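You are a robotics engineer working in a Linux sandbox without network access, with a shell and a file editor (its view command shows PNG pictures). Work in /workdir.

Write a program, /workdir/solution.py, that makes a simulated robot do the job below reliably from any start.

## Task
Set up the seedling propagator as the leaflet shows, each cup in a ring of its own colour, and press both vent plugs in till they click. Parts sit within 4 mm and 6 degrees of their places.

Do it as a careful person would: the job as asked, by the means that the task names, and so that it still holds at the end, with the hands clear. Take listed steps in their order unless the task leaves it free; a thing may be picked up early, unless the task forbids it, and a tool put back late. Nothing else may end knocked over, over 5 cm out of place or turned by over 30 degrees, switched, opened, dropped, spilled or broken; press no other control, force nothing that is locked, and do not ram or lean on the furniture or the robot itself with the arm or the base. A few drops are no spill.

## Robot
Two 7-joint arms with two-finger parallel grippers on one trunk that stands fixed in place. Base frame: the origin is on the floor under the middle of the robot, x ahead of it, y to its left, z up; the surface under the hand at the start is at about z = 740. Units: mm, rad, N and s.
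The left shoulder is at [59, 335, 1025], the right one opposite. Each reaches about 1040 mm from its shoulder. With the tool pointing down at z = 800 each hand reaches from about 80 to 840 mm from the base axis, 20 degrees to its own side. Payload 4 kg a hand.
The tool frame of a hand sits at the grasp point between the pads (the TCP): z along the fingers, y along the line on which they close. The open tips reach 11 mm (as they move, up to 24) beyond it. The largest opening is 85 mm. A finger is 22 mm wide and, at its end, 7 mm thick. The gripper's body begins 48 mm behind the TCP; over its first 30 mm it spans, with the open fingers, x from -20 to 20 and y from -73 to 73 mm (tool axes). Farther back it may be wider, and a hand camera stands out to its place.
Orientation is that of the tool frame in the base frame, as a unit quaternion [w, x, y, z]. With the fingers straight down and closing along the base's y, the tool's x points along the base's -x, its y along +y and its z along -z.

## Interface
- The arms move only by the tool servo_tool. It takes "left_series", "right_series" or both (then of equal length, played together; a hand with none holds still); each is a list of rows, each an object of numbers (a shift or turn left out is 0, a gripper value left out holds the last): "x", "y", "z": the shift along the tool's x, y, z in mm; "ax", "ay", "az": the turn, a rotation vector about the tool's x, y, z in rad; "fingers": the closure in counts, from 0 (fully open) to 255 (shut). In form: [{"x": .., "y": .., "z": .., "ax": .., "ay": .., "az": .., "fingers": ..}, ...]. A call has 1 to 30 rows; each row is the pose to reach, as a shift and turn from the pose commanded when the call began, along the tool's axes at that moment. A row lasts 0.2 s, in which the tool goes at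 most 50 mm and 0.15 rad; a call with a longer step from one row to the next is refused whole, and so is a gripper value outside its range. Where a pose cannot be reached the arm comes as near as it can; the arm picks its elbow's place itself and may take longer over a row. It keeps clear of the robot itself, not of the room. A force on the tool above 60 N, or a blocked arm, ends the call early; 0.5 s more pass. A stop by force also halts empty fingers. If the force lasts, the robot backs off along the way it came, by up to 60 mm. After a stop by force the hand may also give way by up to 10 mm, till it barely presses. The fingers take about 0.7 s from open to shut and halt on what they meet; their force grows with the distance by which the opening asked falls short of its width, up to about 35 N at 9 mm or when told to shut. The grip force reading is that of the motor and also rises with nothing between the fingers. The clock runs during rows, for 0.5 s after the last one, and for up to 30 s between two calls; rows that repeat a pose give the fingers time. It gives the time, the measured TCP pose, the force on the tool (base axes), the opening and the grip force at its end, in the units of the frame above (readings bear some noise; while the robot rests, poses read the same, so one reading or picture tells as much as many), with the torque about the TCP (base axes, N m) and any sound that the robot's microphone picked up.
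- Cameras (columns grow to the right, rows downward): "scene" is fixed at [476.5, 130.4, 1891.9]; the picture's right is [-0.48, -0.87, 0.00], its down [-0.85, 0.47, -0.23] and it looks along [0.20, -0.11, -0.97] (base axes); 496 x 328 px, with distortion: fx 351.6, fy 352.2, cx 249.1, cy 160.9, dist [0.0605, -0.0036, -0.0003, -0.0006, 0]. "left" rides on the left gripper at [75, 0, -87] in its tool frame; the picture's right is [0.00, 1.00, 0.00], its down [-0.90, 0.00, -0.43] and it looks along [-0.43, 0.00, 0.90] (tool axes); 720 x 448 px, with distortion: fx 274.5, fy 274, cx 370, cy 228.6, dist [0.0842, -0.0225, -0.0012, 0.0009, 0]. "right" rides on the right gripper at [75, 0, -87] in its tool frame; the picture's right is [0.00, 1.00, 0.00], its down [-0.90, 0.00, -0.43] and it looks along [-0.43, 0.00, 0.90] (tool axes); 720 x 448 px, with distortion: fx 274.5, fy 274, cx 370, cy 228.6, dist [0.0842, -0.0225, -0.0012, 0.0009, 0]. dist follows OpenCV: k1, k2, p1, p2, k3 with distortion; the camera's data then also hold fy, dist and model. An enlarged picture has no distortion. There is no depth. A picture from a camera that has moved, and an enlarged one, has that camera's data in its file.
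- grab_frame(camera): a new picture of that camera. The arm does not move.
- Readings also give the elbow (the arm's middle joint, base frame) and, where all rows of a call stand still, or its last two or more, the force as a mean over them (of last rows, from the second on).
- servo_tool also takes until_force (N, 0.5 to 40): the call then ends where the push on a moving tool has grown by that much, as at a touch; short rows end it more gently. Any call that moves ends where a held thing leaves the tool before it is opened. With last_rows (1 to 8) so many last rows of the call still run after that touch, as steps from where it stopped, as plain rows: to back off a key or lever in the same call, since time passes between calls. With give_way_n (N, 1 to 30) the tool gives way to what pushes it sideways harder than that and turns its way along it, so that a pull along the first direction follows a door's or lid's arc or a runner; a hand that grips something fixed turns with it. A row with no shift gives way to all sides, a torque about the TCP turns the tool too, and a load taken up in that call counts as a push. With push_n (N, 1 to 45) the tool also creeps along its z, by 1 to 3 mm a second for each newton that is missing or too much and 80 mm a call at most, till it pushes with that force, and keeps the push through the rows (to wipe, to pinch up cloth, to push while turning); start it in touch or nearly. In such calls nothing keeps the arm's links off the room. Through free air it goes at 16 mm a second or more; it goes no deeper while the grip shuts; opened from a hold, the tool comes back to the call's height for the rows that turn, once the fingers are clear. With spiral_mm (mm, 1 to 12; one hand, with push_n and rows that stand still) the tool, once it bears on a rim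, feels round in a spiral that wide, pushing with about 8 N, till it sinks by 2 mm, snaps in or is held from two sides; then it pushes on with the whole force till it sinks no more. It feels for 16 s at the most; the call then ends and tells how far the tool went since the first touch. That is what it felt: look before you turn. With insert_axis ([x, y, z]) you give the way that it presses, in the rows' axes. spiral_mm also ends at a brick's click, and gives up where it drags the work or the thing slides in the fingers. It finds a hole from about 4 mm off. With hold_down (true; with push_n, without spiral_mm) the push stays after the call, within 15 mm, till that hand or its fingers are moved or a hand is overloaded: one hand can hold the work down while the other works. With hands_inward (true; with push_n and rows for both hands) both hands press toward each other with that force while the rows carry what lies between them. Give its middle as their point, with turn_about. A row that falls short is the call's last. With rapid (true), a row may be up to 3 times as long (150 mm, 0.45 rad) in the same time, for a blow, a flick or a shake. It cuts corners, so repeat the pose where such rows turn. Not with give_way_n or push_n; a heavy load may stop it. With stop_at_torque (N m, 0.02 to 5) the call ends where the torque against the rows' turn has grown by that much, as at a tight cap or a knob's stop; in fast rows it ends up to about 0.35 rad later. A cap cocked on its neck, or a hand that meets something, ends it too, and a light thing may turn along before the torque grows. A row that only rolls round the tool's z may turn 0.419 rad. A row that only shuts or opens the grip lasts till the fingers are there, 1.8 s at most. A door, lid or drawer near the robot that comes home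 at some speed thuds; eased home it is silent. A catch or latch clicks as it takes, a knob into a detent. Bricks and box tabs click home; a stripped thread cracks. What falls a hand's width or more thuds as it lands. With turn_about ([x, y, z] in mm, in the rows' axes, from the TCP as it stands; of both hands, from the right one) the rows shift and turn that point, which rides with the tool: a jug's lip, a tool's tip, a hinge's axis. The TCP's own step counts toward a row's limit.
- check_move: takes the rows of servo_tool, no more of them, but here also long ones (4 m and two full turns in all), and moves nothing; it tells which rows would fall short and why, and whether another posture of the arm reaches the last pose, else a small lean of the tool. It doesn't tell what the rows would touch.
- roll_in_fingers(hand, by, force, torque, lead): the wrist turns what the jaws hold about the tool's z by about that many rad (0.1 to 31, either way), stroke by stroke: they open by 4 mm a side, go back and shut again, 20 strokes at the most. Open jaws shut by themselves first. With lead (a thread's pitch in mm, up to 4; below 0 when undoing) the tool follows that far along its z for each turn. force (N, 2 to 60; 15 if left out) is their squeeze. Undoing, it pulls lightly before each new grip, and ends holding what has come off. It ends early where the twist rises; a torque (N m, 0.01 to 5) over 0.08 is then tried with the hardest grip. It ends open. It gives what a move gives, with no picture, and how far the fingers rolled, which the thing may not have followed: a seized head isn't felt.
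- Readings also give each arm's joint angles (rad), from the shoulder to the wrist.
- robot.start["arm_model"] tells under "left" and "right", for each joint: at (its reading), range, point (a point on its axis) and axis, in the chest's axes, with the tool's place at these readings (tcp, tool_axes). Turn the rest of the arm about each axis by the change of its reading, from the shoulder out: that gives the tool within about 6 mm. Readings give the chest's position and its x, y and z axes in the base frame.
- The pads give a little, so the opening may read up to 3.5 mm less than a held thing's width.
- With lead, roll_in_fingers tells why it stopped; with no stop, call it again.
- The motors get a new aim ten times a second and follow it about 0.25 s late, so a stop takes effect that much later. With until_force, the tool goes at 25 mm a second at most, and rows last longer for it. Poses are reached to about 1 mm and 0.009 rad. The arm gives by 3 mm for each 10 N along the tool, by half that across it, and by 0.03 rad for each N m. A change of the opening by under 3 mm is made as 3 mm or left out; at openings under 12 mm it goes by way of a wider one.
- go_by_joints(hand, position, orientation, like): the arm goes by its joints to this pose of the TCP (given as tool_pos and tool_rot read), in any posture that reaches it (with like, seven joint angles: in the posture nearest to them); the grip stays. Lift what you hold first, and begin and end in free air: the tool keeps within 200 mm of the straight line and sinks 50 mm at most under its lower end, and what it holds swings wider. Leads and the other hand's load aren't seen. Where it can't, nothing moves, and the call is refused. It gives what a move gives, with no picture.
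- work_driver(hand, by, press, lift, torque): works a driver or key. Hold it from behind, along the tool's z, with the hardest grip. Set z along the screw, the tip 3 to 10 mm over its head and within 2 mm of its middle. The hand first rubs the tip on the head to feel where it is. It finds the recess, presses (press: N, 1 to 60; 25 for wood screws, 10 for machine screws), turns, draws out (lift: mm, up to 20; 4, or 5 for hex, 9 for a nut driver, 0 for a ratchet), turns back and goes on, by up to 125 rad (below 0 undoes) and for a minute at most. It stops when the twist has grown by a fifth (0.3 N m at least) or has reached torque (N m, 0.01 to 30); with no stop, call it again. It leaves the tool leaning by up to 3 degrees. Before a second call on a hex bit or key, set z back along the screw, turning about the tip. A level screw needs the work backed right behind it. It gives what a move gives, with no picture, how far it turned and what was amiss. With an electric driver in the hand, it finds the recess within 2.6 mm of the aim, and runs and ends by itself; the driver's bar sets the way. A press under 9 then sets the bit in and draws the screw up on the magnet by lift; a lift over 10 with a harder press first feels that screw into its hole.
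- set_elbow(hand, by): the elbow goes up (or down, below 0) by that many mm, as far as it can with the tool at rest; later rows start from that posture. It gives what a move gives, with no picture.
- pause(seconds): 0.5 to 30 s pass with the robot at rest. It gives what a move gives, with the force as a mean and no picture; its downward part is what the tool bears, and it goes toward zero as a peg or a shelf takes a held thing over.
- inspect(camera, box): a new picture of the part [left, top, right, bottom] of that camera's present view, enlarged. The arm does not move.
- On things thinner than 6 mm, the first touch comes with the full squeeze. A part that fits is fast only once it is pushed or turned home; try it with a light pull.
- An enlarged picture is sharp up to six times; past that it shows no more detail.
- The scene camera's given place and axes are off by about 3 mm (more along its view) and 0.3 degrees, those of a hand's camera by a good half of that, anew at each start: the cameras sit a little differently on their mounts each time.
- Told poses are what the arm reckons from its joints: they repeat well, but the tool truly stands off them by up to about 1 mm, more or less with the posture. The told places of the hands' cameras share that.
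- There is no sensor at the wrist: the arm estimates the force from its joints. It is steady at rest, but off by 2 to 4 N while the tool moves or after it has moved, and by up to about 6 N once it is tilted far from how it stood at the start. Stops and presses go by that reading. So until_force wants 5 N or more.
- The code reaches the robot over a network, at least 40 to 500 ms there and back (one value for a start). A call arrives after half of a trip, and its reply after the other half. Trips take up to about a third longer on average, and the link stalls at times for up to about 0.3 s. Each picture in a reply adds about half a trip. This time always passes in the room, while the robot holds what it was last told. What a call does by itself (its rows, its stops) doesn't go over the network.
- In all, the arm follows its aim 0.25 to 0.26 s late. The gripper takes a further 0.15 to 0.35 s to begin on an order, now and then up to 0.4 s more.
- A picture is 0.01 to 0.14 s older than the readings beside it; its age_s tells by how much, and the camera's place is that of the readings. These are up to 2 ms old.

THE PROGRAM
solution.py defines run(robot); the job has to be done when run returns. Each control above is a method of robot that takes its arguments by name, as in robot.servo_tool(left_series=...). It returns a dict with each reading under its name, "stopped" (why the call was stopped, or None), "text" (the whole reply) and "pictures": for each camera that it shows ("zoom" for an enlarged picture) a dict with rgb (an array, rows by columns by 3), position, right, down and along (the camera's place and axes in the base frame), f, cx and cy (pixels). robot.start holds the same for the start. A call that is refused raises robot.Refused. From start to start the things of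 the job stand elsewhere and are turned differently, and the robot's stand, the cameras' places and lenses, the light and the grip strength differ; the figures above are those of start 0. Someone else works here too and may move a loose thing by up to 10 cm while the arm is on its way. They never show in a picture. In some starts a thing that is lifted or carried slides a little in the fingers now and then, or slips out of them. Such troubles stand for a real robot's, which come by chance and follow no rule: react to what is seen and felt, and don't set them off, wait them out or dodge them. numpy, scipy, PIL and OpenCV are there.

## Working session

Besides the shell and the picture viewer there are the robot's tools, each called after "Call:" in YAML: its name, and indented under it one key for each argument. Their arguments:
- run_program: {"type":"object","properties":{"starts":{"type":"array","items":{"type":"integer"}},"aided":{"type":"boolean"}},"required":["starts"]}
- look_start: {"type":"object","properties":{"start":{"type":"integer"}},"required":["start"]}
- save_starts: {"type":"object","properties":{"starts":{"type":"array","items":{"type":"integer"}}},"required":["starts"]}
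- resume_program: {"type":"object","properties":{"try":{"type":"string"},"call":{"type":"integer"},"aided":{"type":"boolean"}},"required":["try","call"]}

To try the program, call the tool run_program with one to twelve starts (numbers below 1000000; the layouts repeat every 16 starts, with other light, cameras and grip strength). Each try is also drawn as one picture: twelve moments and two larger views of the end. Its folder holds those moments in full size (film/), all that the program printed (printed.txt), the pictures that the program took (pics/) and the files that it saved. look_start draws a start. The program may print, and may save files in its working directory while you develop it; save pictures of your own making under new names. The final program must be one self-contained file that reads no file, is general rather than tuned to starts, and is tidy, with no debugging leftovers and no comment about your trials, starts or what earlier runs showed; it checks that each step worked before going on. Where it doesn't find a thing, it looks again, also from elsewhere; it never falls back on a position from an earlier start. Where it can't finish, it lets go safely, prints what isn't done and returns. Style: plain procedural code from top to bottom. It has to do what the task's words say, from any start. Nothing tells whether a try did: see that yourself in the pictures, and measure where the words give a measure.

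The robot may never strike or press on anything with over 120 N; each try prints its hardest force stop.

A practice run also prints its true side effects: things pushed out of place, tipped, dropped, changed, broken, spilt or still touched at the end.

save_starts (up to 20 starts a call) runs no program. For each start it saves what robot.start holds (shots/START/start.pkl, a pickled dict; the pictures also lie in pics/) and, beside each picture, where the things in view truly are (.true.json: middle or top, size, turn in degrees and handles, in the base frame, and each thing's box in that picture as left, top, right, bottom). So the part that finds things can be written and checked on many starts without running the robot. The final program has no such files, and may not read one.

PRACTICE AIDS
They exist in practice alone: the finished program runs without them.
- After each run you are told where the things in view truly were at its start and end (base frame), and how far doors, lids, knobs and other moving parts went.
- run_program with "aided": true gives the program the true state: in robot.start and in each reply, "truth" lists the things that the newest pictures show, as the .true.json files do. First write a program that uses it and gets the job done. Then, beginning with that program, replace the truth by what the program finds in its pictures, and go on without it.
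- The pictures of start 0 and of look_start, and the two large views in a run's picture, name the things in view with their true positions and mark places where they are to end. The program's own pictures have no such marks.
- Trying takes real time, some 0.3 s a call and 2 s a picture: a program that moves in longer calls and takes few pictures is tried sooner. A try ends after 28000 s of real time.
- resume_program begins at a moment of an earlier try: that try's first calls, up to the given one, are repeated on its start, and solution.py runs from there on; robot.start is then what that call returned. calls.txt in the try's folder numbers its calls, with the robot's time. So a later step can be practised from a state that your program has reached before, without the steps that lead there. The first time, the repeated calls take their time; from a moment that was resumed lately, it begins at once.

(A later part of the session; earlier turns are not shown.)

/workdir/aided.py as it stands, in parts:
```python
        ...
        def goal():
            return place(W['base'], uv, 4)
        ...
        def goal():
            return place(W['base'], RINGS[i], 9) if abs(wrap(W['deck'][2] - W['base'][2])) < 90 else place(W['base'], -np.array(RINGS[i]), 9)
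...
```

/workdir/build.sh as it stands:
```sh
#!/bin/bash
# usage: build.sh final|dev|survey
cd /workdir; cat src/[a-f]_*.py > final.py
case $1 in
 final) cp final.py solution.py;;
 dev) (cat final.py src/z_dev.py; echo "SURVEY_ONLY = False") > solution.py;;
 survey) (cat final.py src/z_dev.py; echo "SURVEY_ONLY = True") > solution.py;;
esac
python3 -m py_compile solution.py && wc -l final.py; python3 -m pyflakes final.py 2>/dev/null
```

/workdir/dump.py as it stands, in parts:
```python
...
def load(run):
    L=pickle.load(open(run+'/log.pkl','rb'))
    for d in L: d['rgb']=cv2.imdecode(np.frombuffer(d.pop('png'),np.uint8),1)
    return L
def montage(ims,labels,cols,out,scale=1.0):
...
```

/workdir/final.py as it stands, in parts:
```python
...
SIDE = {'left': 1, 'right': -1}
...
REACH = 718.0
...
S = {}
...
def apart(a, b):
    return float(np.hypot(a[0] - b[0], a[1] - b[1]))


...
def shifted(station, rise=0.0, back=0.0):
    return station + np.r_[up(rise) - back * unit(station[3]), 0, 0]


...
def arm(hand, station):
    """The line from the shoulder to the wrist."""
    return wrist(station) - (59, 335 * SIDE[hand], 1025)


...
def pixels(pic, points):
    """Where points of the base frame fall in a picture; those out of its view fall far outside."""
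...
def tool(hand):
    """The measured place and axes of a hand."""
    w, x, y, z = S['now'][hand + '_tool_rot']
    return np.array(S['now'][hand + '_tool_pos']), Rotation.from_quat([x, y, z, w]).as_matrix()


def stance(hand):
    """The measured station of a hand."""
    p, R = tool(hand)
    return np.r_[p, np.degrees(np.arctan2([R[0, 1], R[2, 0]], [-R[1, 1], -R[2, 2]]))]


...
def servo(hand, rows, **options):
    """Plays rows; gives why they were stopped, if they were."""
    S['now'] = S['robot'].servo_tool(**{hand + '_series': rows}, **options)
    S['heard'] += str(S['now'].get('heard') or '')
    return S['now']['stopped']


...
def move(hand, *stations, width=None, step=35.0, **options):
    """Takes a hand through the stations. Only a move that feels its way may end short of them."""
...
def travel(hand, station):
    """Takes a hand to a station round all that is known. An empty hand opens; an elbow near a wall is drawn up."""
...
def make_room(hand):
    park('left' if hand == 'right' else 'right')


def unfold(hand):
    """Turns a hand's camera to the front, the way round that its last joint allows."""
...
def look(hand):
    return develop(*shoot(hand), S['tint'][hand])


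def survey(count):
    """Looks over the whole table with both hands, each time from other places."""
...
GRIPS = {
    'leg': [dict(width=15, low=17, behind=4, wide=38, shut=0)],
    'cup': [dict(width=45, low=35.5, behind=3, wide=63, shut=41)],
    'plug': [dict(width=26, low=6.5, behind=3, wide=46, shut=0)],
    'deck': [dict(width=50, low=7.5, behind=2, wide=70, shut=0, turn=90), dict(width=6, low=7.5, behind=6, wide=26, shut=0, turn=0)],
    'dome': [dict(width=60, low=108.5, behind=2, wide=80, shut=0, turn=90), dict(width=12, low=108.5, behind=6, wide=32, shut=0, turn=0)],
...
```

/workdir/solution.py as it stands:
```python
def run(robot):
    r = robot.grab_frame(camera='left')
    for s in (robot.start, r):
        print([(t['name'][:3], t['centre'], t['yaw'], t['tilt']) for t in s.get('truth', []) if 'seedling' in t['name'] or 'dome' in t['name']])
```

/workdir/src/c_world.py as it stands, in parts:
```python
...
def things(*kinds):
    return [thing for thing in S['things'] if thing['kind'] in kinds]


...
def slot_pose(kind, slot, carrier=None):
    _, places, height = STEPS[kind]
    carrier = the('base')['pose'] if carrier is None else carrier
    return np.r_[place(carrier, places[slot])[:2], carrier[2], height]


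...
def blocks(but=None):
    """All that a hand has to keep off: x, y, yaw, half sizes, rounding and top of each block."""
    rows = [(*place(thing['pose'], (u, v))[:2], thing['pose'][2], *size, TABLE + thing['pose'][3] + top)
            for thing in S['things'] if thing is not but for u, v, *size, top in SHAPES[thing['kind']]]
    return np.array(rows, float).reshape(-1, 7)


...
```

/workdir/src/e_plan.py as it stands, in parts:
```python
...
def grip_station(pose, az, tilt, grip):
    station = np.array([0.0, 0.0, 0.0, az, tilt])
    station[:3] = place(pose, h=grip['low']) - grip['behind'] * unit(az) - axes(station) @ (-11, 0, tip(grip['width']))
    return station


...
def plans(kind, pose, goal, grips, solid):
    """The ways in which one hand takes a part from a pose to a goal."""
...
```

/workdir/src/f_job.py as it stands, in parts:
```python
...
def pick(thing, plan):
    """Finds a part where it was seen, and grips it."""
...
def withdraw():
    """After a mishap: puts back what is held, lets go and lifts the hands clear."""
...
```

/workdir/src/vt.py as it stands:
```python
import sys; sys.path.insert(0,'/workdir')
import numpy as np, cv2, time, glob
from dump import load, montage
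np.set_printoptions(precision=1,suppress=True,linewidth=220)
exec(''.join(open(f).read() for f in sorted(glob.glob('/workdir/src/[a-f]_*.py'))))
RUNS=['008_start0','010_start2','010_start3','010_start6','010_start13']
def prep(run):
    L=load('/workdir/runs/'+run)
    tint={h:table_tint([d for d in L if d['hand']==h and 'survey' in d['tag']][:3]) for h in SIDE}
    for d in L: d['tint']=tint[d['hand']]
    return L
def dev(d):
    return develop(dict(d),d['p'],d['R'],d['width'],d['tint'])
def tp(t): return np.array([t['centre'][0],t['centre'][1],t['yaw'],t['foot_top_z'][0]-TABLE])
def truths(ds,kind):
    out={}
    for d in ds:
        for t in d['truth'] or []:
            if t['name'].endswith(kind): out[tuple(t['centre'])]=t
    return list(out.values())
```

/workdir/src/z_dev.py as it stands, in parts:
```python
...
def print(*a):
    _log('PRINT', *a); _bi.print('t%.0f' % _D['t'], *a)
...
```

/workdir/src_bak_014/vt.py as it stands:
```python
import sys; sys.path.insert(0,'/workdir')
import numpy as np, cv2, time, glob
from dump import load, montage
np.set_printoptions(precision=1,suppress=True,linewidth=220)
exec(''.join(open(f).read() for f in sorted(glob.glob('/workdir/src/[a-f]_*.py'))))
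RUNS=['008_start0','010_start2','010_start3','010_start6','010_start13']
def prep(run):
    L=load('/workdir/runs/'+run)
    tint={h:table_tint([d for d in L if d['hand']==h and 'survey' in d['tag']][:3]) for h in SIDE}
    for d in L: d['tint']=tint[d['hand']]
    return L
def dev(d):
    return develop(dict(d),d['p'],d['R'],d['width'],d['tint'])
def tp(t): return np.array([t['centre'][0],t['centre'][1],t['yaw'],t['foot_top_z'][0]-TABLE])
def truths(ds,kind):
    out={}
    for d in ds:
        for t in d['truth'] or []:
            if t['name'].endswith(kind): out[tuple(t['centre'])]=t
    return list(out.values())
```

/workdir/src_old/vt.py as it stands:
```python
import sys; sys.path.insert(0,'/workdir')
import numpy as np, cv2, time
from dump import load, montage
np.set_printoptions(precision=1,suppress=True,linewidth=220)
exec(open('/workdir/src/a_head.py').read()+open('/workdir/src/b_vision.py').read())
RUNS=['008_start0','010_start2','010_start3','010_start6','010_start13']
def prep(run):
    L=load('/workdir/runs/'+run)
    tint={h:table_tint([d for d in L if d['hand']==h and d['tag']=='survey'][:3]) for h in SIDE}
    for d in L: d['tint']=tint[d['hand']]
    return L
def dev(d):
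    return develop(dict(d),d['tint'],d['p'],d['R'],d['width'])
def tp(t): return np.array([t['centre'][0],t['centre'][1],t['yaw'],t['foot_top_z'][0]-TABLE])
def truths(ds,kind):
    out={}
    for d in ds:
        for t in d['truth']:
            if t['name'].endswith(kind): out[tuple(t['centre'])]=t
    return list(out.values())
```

Call:
resume_program:
  try: "016_start48"
  call: 282
  aided: true

```text
start 48: the program ran to its end; ended at 522 s after 1 calls; force stops 0; side effects: pg vent is still touched; picture: runs/019_start48/film.png
truly, at the start (base frame, mm): deck leg middle [535.0, -5.0, 762.0], turned -88.0 degrees; deck leg middle [555.0, 201.0, 762.0], turned -133.0 degrees; deck leg middle [564.0, 299.0, 762.0], turned -104.0 degrees; deck leg middle [572.0, 421.0, 762.0], turned -180.0 degrees; cup deck middle [803.0, -324.0, 756.0], turned -87.0 degrees; red seedling cup middle [597.0, -274.0, 782.0], turned -106.0 degrees; white seedling cup middle [605.0, -71.0, 782.0], turned -7.0 degrees; yellow seedling cup middle [654.0, -455.0, 782.0], turned -37.0 degrees; yellow seedling cup middle [616.0, 3.0, 782.0], turned 62.0 degrees; white seedling cup middle [608.0, -201.0, 782.0], turned 110.0 degrees; red seedling cup middle [647.0, -350.0, 782.0], turned 90.0 degrees; clear dome middle [763.0, 273.0, 805.0], turned -96.0 degrees; vent plug middle [541.0, -169.0, 749.0], turned 12.0 degrees; vent plug middle [570.0, 104.0, 749.0], turned 96.0 degrees; propagator base middle [773.0, -45.0, 755.0], turned -90.0 degrees
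truly, at the end (base frame, mm): deck leg middle [718.0, -149.0, 766.0], turned -122.0 degrees; deck leg middle [835.0, 54.0, 766.0], turned -121.0 degrees; deck leg middle [710.0, 49.0, 766.0], turned 172.0 degrees; cup deck middle [776.0, -48.0, 794.0], turned -87.0 degrees; red seedling cup middle [814.0, 21.0, 791.0], turned -116.0 degrees; white seedling cup middle [819.0, -46.0, 791.0], turned -45.0 degrees; yellow seedling cup middle [822.0, -113.0, 791.0], turned -9.0 degrees; yellow seedling cup middle [732.0, 16.0, 791.0], turned 30.0 degrees; white seedling cup middle [735.0, -50.0, 791.0], turned 100.0 degrees; red seedling cup middle [788.0, -142.0, 807.0], turned 27.0 degrees; clear dome middle [777.0, -48.0, 823.0], turned -87.0 degrees; vent plug middle [541.0, -169.0, 749.0], turned 12.0 degrees; propagator base middle [776.0, -47.0, 755.0], turned -88.0 degrees; leaflet middle [1053.0, -111.0, 873.0], turned -90.0 degrees
[('red', [818.0, 19.0, 792.0], -116.0, 0), ('whi', [819.0, -46.0, 791.0], -45.0, 0), ('yel', [822.0, -113.0, 791.0], -9.0, 0), ('yel', [733.0, 15.0, 792.0], 27.0, 0), ('whi', [735.0, -50.0, 791.0], 100.0, 0), ('red', [788.0, -142.0, 807.0], 26.0, 77), ('cle', [777.0, -48.0, 823.0], -87.0, 0)]
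[('red', [814.0, 21.0, 791.0], -116.0, 0), ('whi', [819.0, -46.0, 791.0], -45.0, 0), ('yel', [822.0, -113.0, 791.0], -9.0, 0), ('yel', [732.0, 16.0, 791.0], 30.0, 0), ('whi', [735.0, -50.0, 791.0], 100.0, 0), ('red', [788.0, -142.0, 807.0], 27.0, 77), ('cle', [777.0, -48.0, 823.0], -87.0, 0)]
```

```bash
cd /workdir; cat > src/x_drop.py <<'E'

def _run(robot):
    S.update(robot=robot, now=robot.start, things=[], tint={}, load=None, heard='', wary=True)
    for hand in SIDE: unfold(hand)
    survey(0)
    S['rings'] = 'white red yellow white yellow red'.split()
    todo = things('leg')[:3] + things('cup')[:5] + things('plug')
    for thing in todo:
        try:
            kind = thing['kind']; goal = slot_pose(kind, 0); goal[3] = max(goal[3], 9)
            plan = plans(kind, thing['pose'], goal, GRIPS[kind], blocks(thing))[0]; hand = plan['hand']; _D['kind'] = kind
            make_room(hand); pick(thing, plan)
            a = stance(hand); d = (goal[:2] - a[:2]); d = d / np.linalg.norm(d)
            top = shifted(a, 80); move(hand, top)
            p, R = tool(hand); S['load'] = None
            rows = [dict(zip('xyz', (R.T @ np.r_[d * s, 0]).tolist()), fingers=0) for s in (2, 15, 35, 55, 75, 75)]
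            servo(hand, rows); move(hand, shifted(stance(hand), 40))
            S['now'] = robot.pause(seconds=3)
            S['things'] = [t for t in S['things'] if t is not thing]
        except (Mishap, robot.Refused, IndexError) as why:
            print('skip', why); S['load'] = None; withdraw()
    global take_stock
    seen = {}
    def take_stock(pics):
        for d in _LOG[-6:]:
            for t in d['truth']: seen[t['name'], tuple(t['centre'])] = t
    survey(0); seen.clear(); survey(1)
    odd = [t for t in seen.values() if t['tilt'] > 5 and t['name'] != 'leaflet']
    print([(t['name'][:1] + t['name'][-3:], [int(v) for v in t['centre']], t['tilt']) for t in odd])
    for t in odd:
        if t['centre'][2] < 700: continue
        pose = np.r_[t['centre'][:2], 0, 0]
        hand = 'left' if pose[1] > 0 else 'right'
        for az, tilt in ((0, 45), (-50 * SIDE[hand], 30), (-60 * SIDE[hand], -20)):
            st = shifted(grip_station(pose, az, tilt, dict(width=45, low=12, behind=0)), 115, 30)
            if np.linalg.norm(arm(hand, st)) > REACH: continue
            try:
                make_room(hand); travel(hand, st); _D['kind'] = 'close %d %d' % tuple(t['centre'][:2]); look(hand)
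            except (Mishap, robot.Refused) as why: print('noview', why)
E
./build.sh dev; cat src/x_drop.py >> solution.py; python3 -m py_compile solution.py
```

```text
1011 final.py
```

Call:
run_program:
  starts: [51,52,53,55,57,58]
  aided: true

```text
start 51: the program ran to its end; ended at 365 s after 196 calls; force stops 0; side effects: pg cup on the floor; pg vent on the floor; picture: runs/020_start51/film.png
truly, at the start (base frame, mm): deck leg middle [634.0, 153.0, 762.0], turned -123.0 degrees; deck leg middle [602.0, 363.0, 762.0], turned 19.0 degrees; deck leg middle [647.0, 340.0, 762.0], turned 30.0 degrees; deck leg middle [503.0, 172.0, 762.0], turned -98.0 degrees; cup deck middle [871.0, -390.0, 756.0], turned 46.0 degrees; red seedling cup middle [572.0, -3.0, 782.0], turned -105.0 degrees; white seedling cup middle [563.0, -257.0, 782.0], turned 75.0 degrees; yellow seedling cup middle [619.0, -374.0, 782.0], turned -63.0 degrees; yellow seedling cup middle [736.0, -201.0, 782.0], turned 159.0 degrees; white seedling cup middle [633.0, -82.0, 782.0], turned 90.0 degrees; red seedling cup middle [652.0, -193.0, 782.0], turned -27.0 degrees; clear dome middle [790.0, 328.0, 805.0], turned -87.0 degrees; vent plug middle [565.0, 122.0, 749.0], turned -17.0 degrees; vent plug middle [576.0, -125.0, 749.0], turned -119.0 degrees; propagator base middle [773.0, 5.0, 755.0], turned -90.0 degrees
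truly, at the end (base frame, mm): deck leg middle [582.0, 170.0, 749.0], turned -94.0 degrees; deck leg middle [583.0, 453.0, 749.0], turned 16.0 degrees; deck leg middle [626.0, 366.0, 749.0], turned 38.0 degrees; deck leg middle [503.0, 172.0, 762.0], turned -98.0 degrees; cup deck middle [871.0, -390.0, 756.0], turned 46.0 degrees; red seedling cup middle [643.0, 31.0, 764.0], turned -8.0 degrees; white seedling cup middle [409.0, -571.0, 24.0], turned -26.0 degrees; yellow seedling cup middle [576.0, -459.0, 764.0], turned 94.0 degrees; yellow seedling cup middle [736.0, -201.0, 782.0], turned 159.0 degrees; white seedling cup middle [535.0, -148.0, 764.0], turned -104.0 degrees; red seedling cup middle [567.0, -279.0, 764.0], turned -36.0 degrees; clear dome middle [790.0, 328.0, 805.0], turned -87.0 degrees; vent plug middle [517.0, -84.0, 749.0], turned 93.0 degrees; propagator base middle [773.0, 5.0, 755.0], turned -90.0 degrees
t236 skip the plug is not where it was
t283 [('dleg', [582, 170, 749], 97), ('dleg', [583, 453, 749], 97), ('dleg', [626, 366, 749], 97), ('rcup', [643, 31, 764], 77), ('wcup', [409, -571, 24], 77), ('ycup', [576, -459, 764], 77), ('wcup', [535, -148, 764], 77), ('rcup', [567, -279, 764], 77), ('vlug', [415, 33, 9], 180)]
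t306 noview there is no free way for the left hand
t339 noview there is no free way for the right hand
t365 calls 196 elbow-wall 200 cpu 22 deck leg TILT 97 at [582.0, 170.0, 749.0] deck leg TILT 97 at [583.0, 453.0, 749.0] deck leg TILT 97 at [626.0, 366.0, 749.0] red seedling cup TILT 77 at [643.0, 31.0, 764.0] white seedling cup TILT 77 at [409.0, -571.0, 24.0] yellow seedling cup TILT 77 at [576.0, -459.0, 764.0] white seedling cup TILT 77 at [535.0, -148.0, 764.0] red seedling cup TILT 77 at [567.0, -279.0, 764.0] vent plug TILT 180 at [415.0, 33.0, 9.0]

start 52: the program ran to its end; ended at 386 s after 208 calls; force stops 0; side effects: pg vent on the floor; picture: runs/020_start52/film.png
truly, at the start (base frame, mm): deck leg middle [573.0, -174.0, 762.0], turned 50.0 degrees; deck leg middle [727.0, 70.0, 762.0], turned -167.0 degrees; deck leg middle [664.0, -51.0, 762.0], turned -14.0 degrees; deck leg middle [607.0, 45.0, 762.0], turned -58.0 degrees; cup deck middle [849.0, -394.0, 756.0], turned 89.0 degrees; red seedling cup middle [683.0, -503.0, 782.0], turned -66.0 degrees; white seedling cup middle [706.0, -412.0, 782.0], turned -111.0 degrees; yellow seedling cup middle [647.0, -129.0, 782.0], turned 114.0 degrees; yellow seedling cup middle [671.0, -207.0, 782.0], turned -68.0 degrees; white seedling cup middle [670.0, -321.0, 782.0], turned 88.0 degrees; red seedling cup middle [609.0, -399.0, 782.0], turned 11.0 degrees; clear dome middle [804.0, 270.0, 805.0], turned -68.0 degrees; vent plug middle [611.0, -269.0, 749.0], turned -26.0 degrees; vent plug middle [628.0, 184.0, 749.0], turned -158.0 degrees; propagator base middle [823.0, -95.0, 755.0], turned -90.0 degrees
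truly, at the end (base frame, mm): deck leg middle [558.0, -149.0, 749.0], turned 25.0 degrees; deck leg middle [674.0, 6.0, 749.0], turned 124.0 degrees; deck leg middle [664.0, -51.0, 762.0], turned -14.0 degrees; deck leg middle [651.0, 47.0, 749.0], turned -87.0 degrees; cup deck middle [849.0, -393.0, 756.0], turned 89.0 degrees; red seedling cup middle [737.0, -423.0, 764.0], turned -137.0 degrees; white seedling cup middle [688.0, -349.0, 763.0], turned -173.0 degrees; yellow seedling cup middle [705.0, -162.0, 764.0], turned 8.0 degrees; yellow seedling cup middle [673.0, -225.0, 782.0], turned -95.0 degrees; white seedling cup middle [599.0, -196.0, 764.0], turned 76.0 degrees; red seedling cup middle [640.0, -314.0, 764.0], turned -58.0 degrees; clear dome middle [804.0, 270.0, 805.0], turned -68.0 degrees; vent plug middle [356.0, -165.0, 13.0], turned 52.0 degrees; vent plug middle [624.0, 336.0, 753.0], turned 141.0 degrees
t294 [('dleg', [558, -149, 749], 97), ('dleg', [674, 6, 749], 97), ('dleg', [651, 47, 749], 97), ('rcup', [737, -423, 764], 77), ('wcup', [688, -349, 763], 77), ('ycup', [705, -162, 764], 77), ('wcup', [599, -196, 764], 77), ('rcup', [640, -314, 764], 77), ('vlug', [356, -165, 13], 90), ('vlug', [624, 336, 753], 90)]
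t370 noview the right hand did not get through: stopped in row 11 (right hand): the arm was blocked (upper arm on something outside); the commanded pose is now the measured one
t382 noview there is no free way for the left hand
t386 calls 208 elbow-wall 68 cpu 21 deck leg TILT 97 at [558.0, -149.0, 749.0] deck leg TILT 97 at [674.0, 6.0, 749.0] deck leg TILT 97 at [651.0, 47.0, 749.0] red seedling cup TILT 77 at [737.0, -423.0, 764.0] white seedling cup TILT 77 at [688.0, -349.0, 763.0] yellow seedling cup TILT 77 at [705.0, -162.0, 764.0] white seedling cup TILT 77 at [599.0, -196.0, 764.0] red seedling cup TILT 77 at [640.0, -314.0, 764.0] vent plug TILT 90 at [356.0, -165.0, 13.0] vent plug TILT 90 at [624.0, 336.0, 753.0]

start 53: the program ran to its end; ended at 349 s after 181 calls; force stops 0; side effects: pg cup on the floor; pg cup on the floor; pg cup on the floor; picture: runs/020_start53/film.png
truly, at the start (base frame, mm): deck leg middle [573.0, 32.0, 762.0], turned -1.0 degrees; deck leg middle [604.0, 313.0, 762.0], turned -76.0 degrees; deck leg middle [687.0, 441.0, 762.0], turned 138.0 degrees; deck leg middle [628.0, 239.0, 762.0], turned -123.0 degrees; cup deck middle [812.0, -338.0, 756.0], turned -86.0 degrees; red seedling cup middle [652.0, -226.0, 782.0], turned -88.0 degrees; white seedling cup middle [669.0, -303.0, 782.0], turned -144.0 degrees; yellow seedling cup middle [538.0, -261.0, 782.0], turned -127.0 degrees; yellow seedling cup middle [601.0, -458.0, 782.0], turned 156.0 degrees; white seedling cup middle [529.0, -362.0, 782.0], turned 27.0 degrees; red seedling cup middle [606.0, -83.0, 782.0], turned -125.0 degrees; clear dome middle [939.0, 301.0, 805.0], turned -172.0 degrees; vent plug middle [577.0, -181.0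, 749.0], turned 75.0 degrees; vent plug middle [712.0, 142.0, 749.0], turned 143.0 degrees; propagator base middle [773.0, -45.0, 755.0], turned -90.0 degrees
truly, at the end (base frame, mm): deck leg middle [578.0, -20.0, 749.0], turned 4.0 degrees; deck leg middle [569.0, 414.0, 749.0], turned 178.0 degrees; deck leg middle [687.0, 441.0, 762.0], turned 138.0 degrees; deck leg middle [606.0, 302.0, 749.0], turned -159.0 degrees; cup deck middle [812.0, -338.0, 756.0], turned -86.0 degrees; red seedling cup middle [642.0, -203.0, 782.0], turned -71.0 degrees; white seedling cup middle [716.0, -227.0, 764.0], turned -164.0 degrees; yellow seedling cup middle [126.0, -233.0, 23.0], turned -20.0 degrees; yellow seedling cup middle [685.0, -348.0, 764.0], turned -21.0 degrees; white seedling cup middle [53.0, -597.0, 24.0], turned -170.0 degrees; red seedling cup middle [-76.0, -261.0, 24.0], turned 82.0 degrees; clear dome middle [939.0, 301.0, 805.0], turned -172.0 degrees; vent plug middle [558.0, -33.0, 753.0], turned 9.0 degrees; vent plug middle [776.0, 118.0, 749.0], turned 144.0 degrees; propagator base middle [773.0, -45.0, 755.0], turned -90.0 degrees
t232 skip the plug is not between the fingers
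t306 [('dleg', [578, -20, 749], 97), ('dleg', [569, 414, 749], 97), ('dleg', [606, 302, 749], 97), ('wcup', [716, -227, 764], 77), ('ycup', [126, -233, 23], 77), ('ycup', [685, -348, 764], 77), ('wcup', [53, -597, 24], 77), ('rcup', [-76, -261, 24], 77), ('vlug', [558, -33, 753], 90)]
t315 noview there is no free way for the right hand
t315 noview there is no free way for the right hand
t315 noview there is no free way for the right hand
t315 noview there is no free way for the right hand
t315 noview there is no free way for the right hand
t315 noview there is no free way for the right hand
t349 calls 181 elbow-wall 87 cpu 21 deck leg TILT 97 at [578.0, -20.0, 749.0] deck leg TILT 97 at [569.0, 414.0, 749.0] deck leg TILT 97 at [606.0, 302.0, 749.0] white seedling cup TILT 77 at [716.0, -227.0, 764.0] yellow seedling cup TILT 77 at [126.0, -233.0, 23.0] yellow seedling cup TILT 77 at [685.0, -348.0, 764.0] white seedling cup TILT 77 at [53.0, -597.0, 24.0] red seedling cup TILT 77 at [-76.0, -261.0, 24.0] vent plug TILT 90 at [558.0, -33.0, 753.0]

start 55: the program ran to its end; ended at 363 s after 188 calls; force stops 0; side effects: none; picture: runs/020_start55/film.png
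truly, at the start (base frame, mm): deck leg middle [655.0, 290.0, 762.0], turned 28.0 degrees; deck leg middle [592.0, -39.0, 762.0], turned -129.0 degrees; deck leg middle [677.0, -2.0, 762.0], turned -81.0 degrees; deck leg middle [569.0, 153.0, 762.0], turned -140.0 degrees; cup deck middle [908.0, -483.0, 756.0], turned -163.0 degrees; red seedling cup middle [634.0, -153.0, 782.0], turned 150.0 degrees; white seedling cup middle [669.0, -251.0, 782.0], turned 43.0 degrees; yellow seedling cup middle [597.0, -476.0, 782.0], turned 117.0 degrees; yellow seedling cup middle [767.0, -292.0, 782.0], turned -1.0 degrees; white seedling cup middle [621.0, -353.0, 782.0], turned -61.0 degrees; red seedling cup middle [701.0, -388.0, 782.0], turned -132.0 degrees; clear dome middle [867.0, 274.0, 805.0], turned 15.0 degrees; vent plug middle [706.0, 74.0, 749.0], turned 66.0 degrees; vent plug middle [699.0, 122.0, 749.0], turned -1.0 degrees
truly, at the end (base frame, mm): deck leg middle [689.0, 208.0, 749.0], turned 22.0 degrees; deck leg middle [596.0, -104.0, 749.0], turned -55.0 degrees; deck leg middle [677.0, -2.0, 762.0], turned -81.0 degrees; deck leg middle [572.0, 214.0, 749.0], turned -6.0 degrees; cup deck middle [908.0, -483.0, 756.0], turned -163.0 degrees; red seedling cup middle [624.0, -127.0, 782.0], turned 158.0 degrees; white seedling cup middle [688.0, -150.0, 764.0], turned 169.0 degrees; yellow seedling cup middle [648.0, -431.0, 764.0], turned -141.0 degrees; yellow seedling cup middle [767.0, -291.0, 782.0], turned 0.0 degrees; white seedling cup middle [727.0, -373.0, 764.0], turned -159.0 degrees; red seedling cup middle [778.0, -340.0, 764.0], turned 78.0 degrees; clear dome middle [867.0, 274.0, 805.0], turned 15.0 degrees; vent plug middle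 [829.0, 144.0, 749.0], turned -174.0 degrees; propagator base middle [823.0, -95.0, 755.0], turned -90.0 degrees; leaflet middle [1059.0, -96.0, 873.0], turned -97.0 degrees
t174 skip the cup is not where it was
t180 skip the cup is not where it was
t194 skip the right hand did not get through: stopped in row 3 (right hand): the held thing left the tool; the commanded pose is now the measured one
t270 [('dleg', [689, 208, 749], 97), ('dleg', [596, -104, 749], 97), ('dleg', [572, 214, 749], 97), ('wcup', [688, -150, 764], 77), ('ycup', [648, -431, 764], 77), ('wcup', [727, -373, 764], 77), ('rcup', [778, -340, 764], 77), ('vlug', [829, 144, 749], 180)]
t362 calls 188 elbow-wall 160 cpu 21 deck leg TILT 97 at [689.0, 208.0, 749.0] deck leg TILT 97 at [596.0, -104.0, 749.0] deck leg TILT 97 at [572.0, 214.0, 749.0] white seedling cup TILT 77 at [688.0, -150.0, 764.0] yellow seedling cup TILT 77 at [648.0, -431.0, 764.0] white seedling cup TILT 77 at [727.0, -373.0, 764.0] red seedling cup TILT 77 at [778.0, -340.0, 764.0] vent plug TILT 180 at [829.0, 144.0, 749.0]

start 57: the program ran to its end; ended at 339 s after 173 calls; force stops 0; side effects: pg leg on the floor; pg cup on the floor; picture: runs/020_start57/film.png
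truly, at the start (base frame, mm): deck leg middle [671.0, 174.0, 762.0], turned 106.0 degrees; deck leg middle [679.0, 300.0, 762.0], turned 83.0 degrees; deck leg middle [632.0, 215.0, 762.0], turned -4.0 degrees; deck leg middle [582.0, 97.0, 762.0], turned -132.0 degrees; cup deck middle [872.0, -285.0, 756.0], turned -102.0 degrees; red seedling cup middle [716.0, -384.0, 782.0], turned -55.0 degrees; white seedling cup middle [651.0, 87.0, 782.0], turned -62.0 degrees; yellow seedling cup middle [608.0, -384.0, 782.0], turned 7.0 degrees; yellow seedling cup middle [715.0, -263.0, 782.0], turned -38.0 degrees; white seedling cup middle [615.0, -245.0, 782.0], turned -89.0 degrees; red seedling cup middle [641.0, -50.0, 782.0], turned -178.0 degrees; clear dome middle [835.0, 325.0, 805.0], turned 75.0 degrees; vent plug middle [604.0, 12.0, 749.0], turned -16.0 degrees; vent plug middle [674.0, -166.0, 749.0], turned 166.0 degrees
truly, at the end (base frame, mm): deck leg middle [656.0, 126.0, 749.0], turned -143.0 degrees; deck leg middle [660.0, 362.0, 749.0], turned 19.0 degrees; deck leg middle [632.0, 215.0, 762.0], turned -4.0 degrees; deck leg middle [455.0, -576.0, 9.0], turned -42.0 degrees; cup deck middle [872.0, -285.0, 756.0], turned -102.0 degrees; red seedling cup middle [832.0, -330.0, 767.0], turned 129.0 degrees; white seedling cup middle [673.0, 84.0, 764.0], turned -106.0 degrees; yellow seedling cup middle [628.0, -304.0, 764.0], turned -11.0 degrees; yellow seedling cup middle [715.0, -263.0, 782.0], turned -38.0 degrees; white seedling cup middle [211.0, 218.0, 24.0], turned 24.0 degrees; red seedling cup middle [614.0, -104.0, 782.0], turned 173.0 degrees; clear dome middle [835.0, 325.0, 805.0], turned 75.0 degrees; vent plug middle [576.0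, 7.0, 749.0], turned 51.0 degrees; vent plug middle [674.0, -166.0, 749.0], turned 166.0 degrees; propagator base middle [823.0, 5.0, 755.0], turned -90.0 degrees
t119 skip the cup is not where it was
t172 skip something is in the way at the cup
t207 skip something is in the way at the plug
t274 [('dleg', [656, 126, 749], 97), ('dleg', [660, 362, 749], 97), ('dleg', [455, -576, 9], 97), ('rcup', [832, -330, 767], 71), ('wcup', [673, 84, 764], 77), ('ycup', [628, -304, 764], 77), ('wcup', [211, 218, 24], 77)]
t338 calls 173 elbow-wall 100 cpu 21 deck leg TILT 97 at [656.0, 126.0, 749.0] deck leg TILT 97 at [660.0, 362.0, 749.0] deck leg TILT 97 at [455.0, -576.0, 9.0] red seedling cup TILT 71 at [832.0, -330.0, 767.0] white seedling cup TILT 77 at [673.0, 84.0, 764.0] yellow seedling cup TILT 77 at [628.0, -304.0, 764.0] white seedling cup TILT 77 at [211.0, 218.0, 24.0]

start 58: the program ran to its end; ended at 384 s after 191 calls; force stops 0; side effects: pg vent on the floor; picture: runs/020_start58/film.png
truly, at the start (base frame, mm): deck leg middle [647.0, 240.0, 762.0], turned 32.0 degrees; deck leg middle [548.0, 417.0, 762.0], turned 134.0 degrees; deck leg middle [641.0, 310.0, 762.0], turned -104.0 degrees; deck leg middle [588.0, 237.0, 762.0], turned -147.0 degrees; cup deck middle [732.0, -217.0, 756.0], turned -79.0 degrees; red seedling cup middle [581.0, -272.0, 782.0], turned -147.0 degrees; white seedling cup middle [543.0, 46.0, 782.0], turned 60.0 degrees; yellow seedling cup middle [820.0, -403.0, 782.0], turned -2.0 degrees; yellow seedling cup middle [627.0, -35.0, 782.0], turned -169.0 degrees; white seedling cup middle [613.0, 30.0, 782.0], turned 176.0 degrees; red seedling cup middle [568.0, -182.0, 782.0], turned -174.0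 degrees; clear dome middle [841.0, 433.0, 805.0], turned -151.0 degrees; vent plug middle [626.0, 143.0, 749.0], turned 143.0 degrees; vent plug middle [543.0, -64.0, 749.0], turned 59.0 degrees
truly, at the end (base frame, mm): deck leg middle [700.0, 275.0, 749.0], turned 177.0 degrees; deck leg middle [542.0, 498.0, 749.0], turned 4.0 degrees; deck leg middle [610.0, 259.0, 749.0], turned -34.0 degrees; deck leg middle [586.0, 236.0, 763.0], turned -146.0 degrees; cup deck middle [733.0, -217.0, 756.0], turned -80.0 degrees; red seedling cup middle [630.0, -174.0, 764.0], turned 104.0 degrees; white seedling cup middle [545.0, 31.0, 764.0], turned -72.0 degrees; yellow seedling cup middle [803.0, -506.0, 764.0], turned -100.0 degrees; yellow seedling cup middle [627.0, -35.0, 782.0], turned -169.0 degrees; white seedling cup middle [633.0, 147.0, 763.0], turned 24.0 degrees; red seedling cup middle [538.0, -274.0, 763.0], turned 138.0 degrees; clear dome middle [841.0, 433.0, 805.0], turned -151.0 degrees; vent plug middle [665.0, 158.0, 749.0], turned 148.0 degrees; vent plug middle [126.0, -519.0, 13.0], turned 22.0 degrees; propagator base middle [773.0, 55.0, 755.0], turned -90.0 degrees; leaflet middle [1031.0, 38.0, 873.0], turned -82.0 degrees
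t229 skip the plug is not where it was
t298 [('dleg', [700, 275, 749], 97), ('dleg', [542, 498, 749], 97), ('dleg', [610, 259, 749], 97), ('rcup', [630, -174, 764], 77), ('wcup', [545, 31, 764], 77), ('ycup', [803, -506, 764], 77), ('wcup', [633, 147, 763], 77), ('rcup', [538, -274, 763], 77), ('vlug', [126, -519, 13], 90)]
t318 noview there is no free way for the left hand
t373 noview there is no free way for the right hand
t373 noview there is no free way for the right hand
t384 noview there is no free way for the left hand
t384 noview there is no free way for the left hand
t384 noview there is no free way for the left hand
t384 calls 191 elbow-wall 101 cpu 22 deck leg TILT 97 at [700.0, 275.0, 749.0] deck leg TILT 97 at [542.0, 498.0, 749.0] deck leg TILT 97 at [610.0, 259.0, 749.0] red seedling cup TILT 77 at [630.0, -174.0, 764.0] white seedling cup TILT 77 at [545.0, 31.0, 764.0] yellow seedling cup TILT 77 at [803.0, -506.0, 764.0] white seedling cup TILT 77 at [633.0, 147.0, 763.0] red seedling cup TILT 77 at [538.0, -274.0, 763.0] vent plug TILT 90 at [126.0, -519.0, 13.0]
```

```bash
cd /workdir; ./build.sh final; grep -B3 -A1 "upper arm" runs/020_start52/log.txt | cut -c1-210; grep -m1 STOCK runs/020_start52/log.txt | cut -c1-50; python3 - <<'E'
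exec(open('/workdir/src/vt.py').read())
ims=[];lab=[]
for run in ('020_start51','020_start55','020_start58','020_start52'):
    L=load('runs/'+run); n=0
    for i,d in enumerate(L):
        if 'close' in d['tag']:
            x,y=map(float,d['tag'].split()[-2:]); t=min(d['truth'],key=lambda t:apart(t['centre'],(x,y)))
            u,v=pixels(d,np.array(t['centre'],float)[None])[0].astype(int)
            if ('white' in t['name'] or 'yellow' in t['name'] or (n%4==0)) and v>70:
                ims.append(cv2.resize(d['rgb'][v-70:v+70,u-70:u+70],None,fx=1.7,fy=1.7)); lab.append('%s %d %d/%d'%(run[-2:],i,d['az'],d['tilt']))
            n+=1
print(len(ims)); montage(ims[:24],lab,6,'pics/m0.png',1)
E
```

```text
1011 final.py
  #197 pic 54 look
  #198 365 travel/move r [602.6, -313.6, 890.4] F[-0.4, 0.5, -0.9] w84.9 el[256, -251, 1389] q[0.461, -0.424, -0.583]  
  #199 pic 55 look
  #200 370 travel/move r [621.0, -335.7, 901.0] F[0.4, 0.9, -0.8] w84.9 el[268, -626, 1237] q[0.918, 0.841, 0.347] stopped in row 11 (right hand): the arm was blocked (upper arm on something outside); the comma
PRINT noview the right hand did not get through: stopped in row 11 (right hand): the arm was blocked (upper arm on something outside); the commanded pose is now the measured one
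  #201 373 travel/move r [633.7, -324.4, 884.4] F[0.1, 1.1, -0.4] w84.9 el[427, -402, 1217] q[1.0, 1.735, 0.485]  [('hardest press of base, trunk or arm so far', '94 N'), ('stops so far', 1)]
STOCK table [892.5 -82.5 -90.    0. ] None; leafle
40
```

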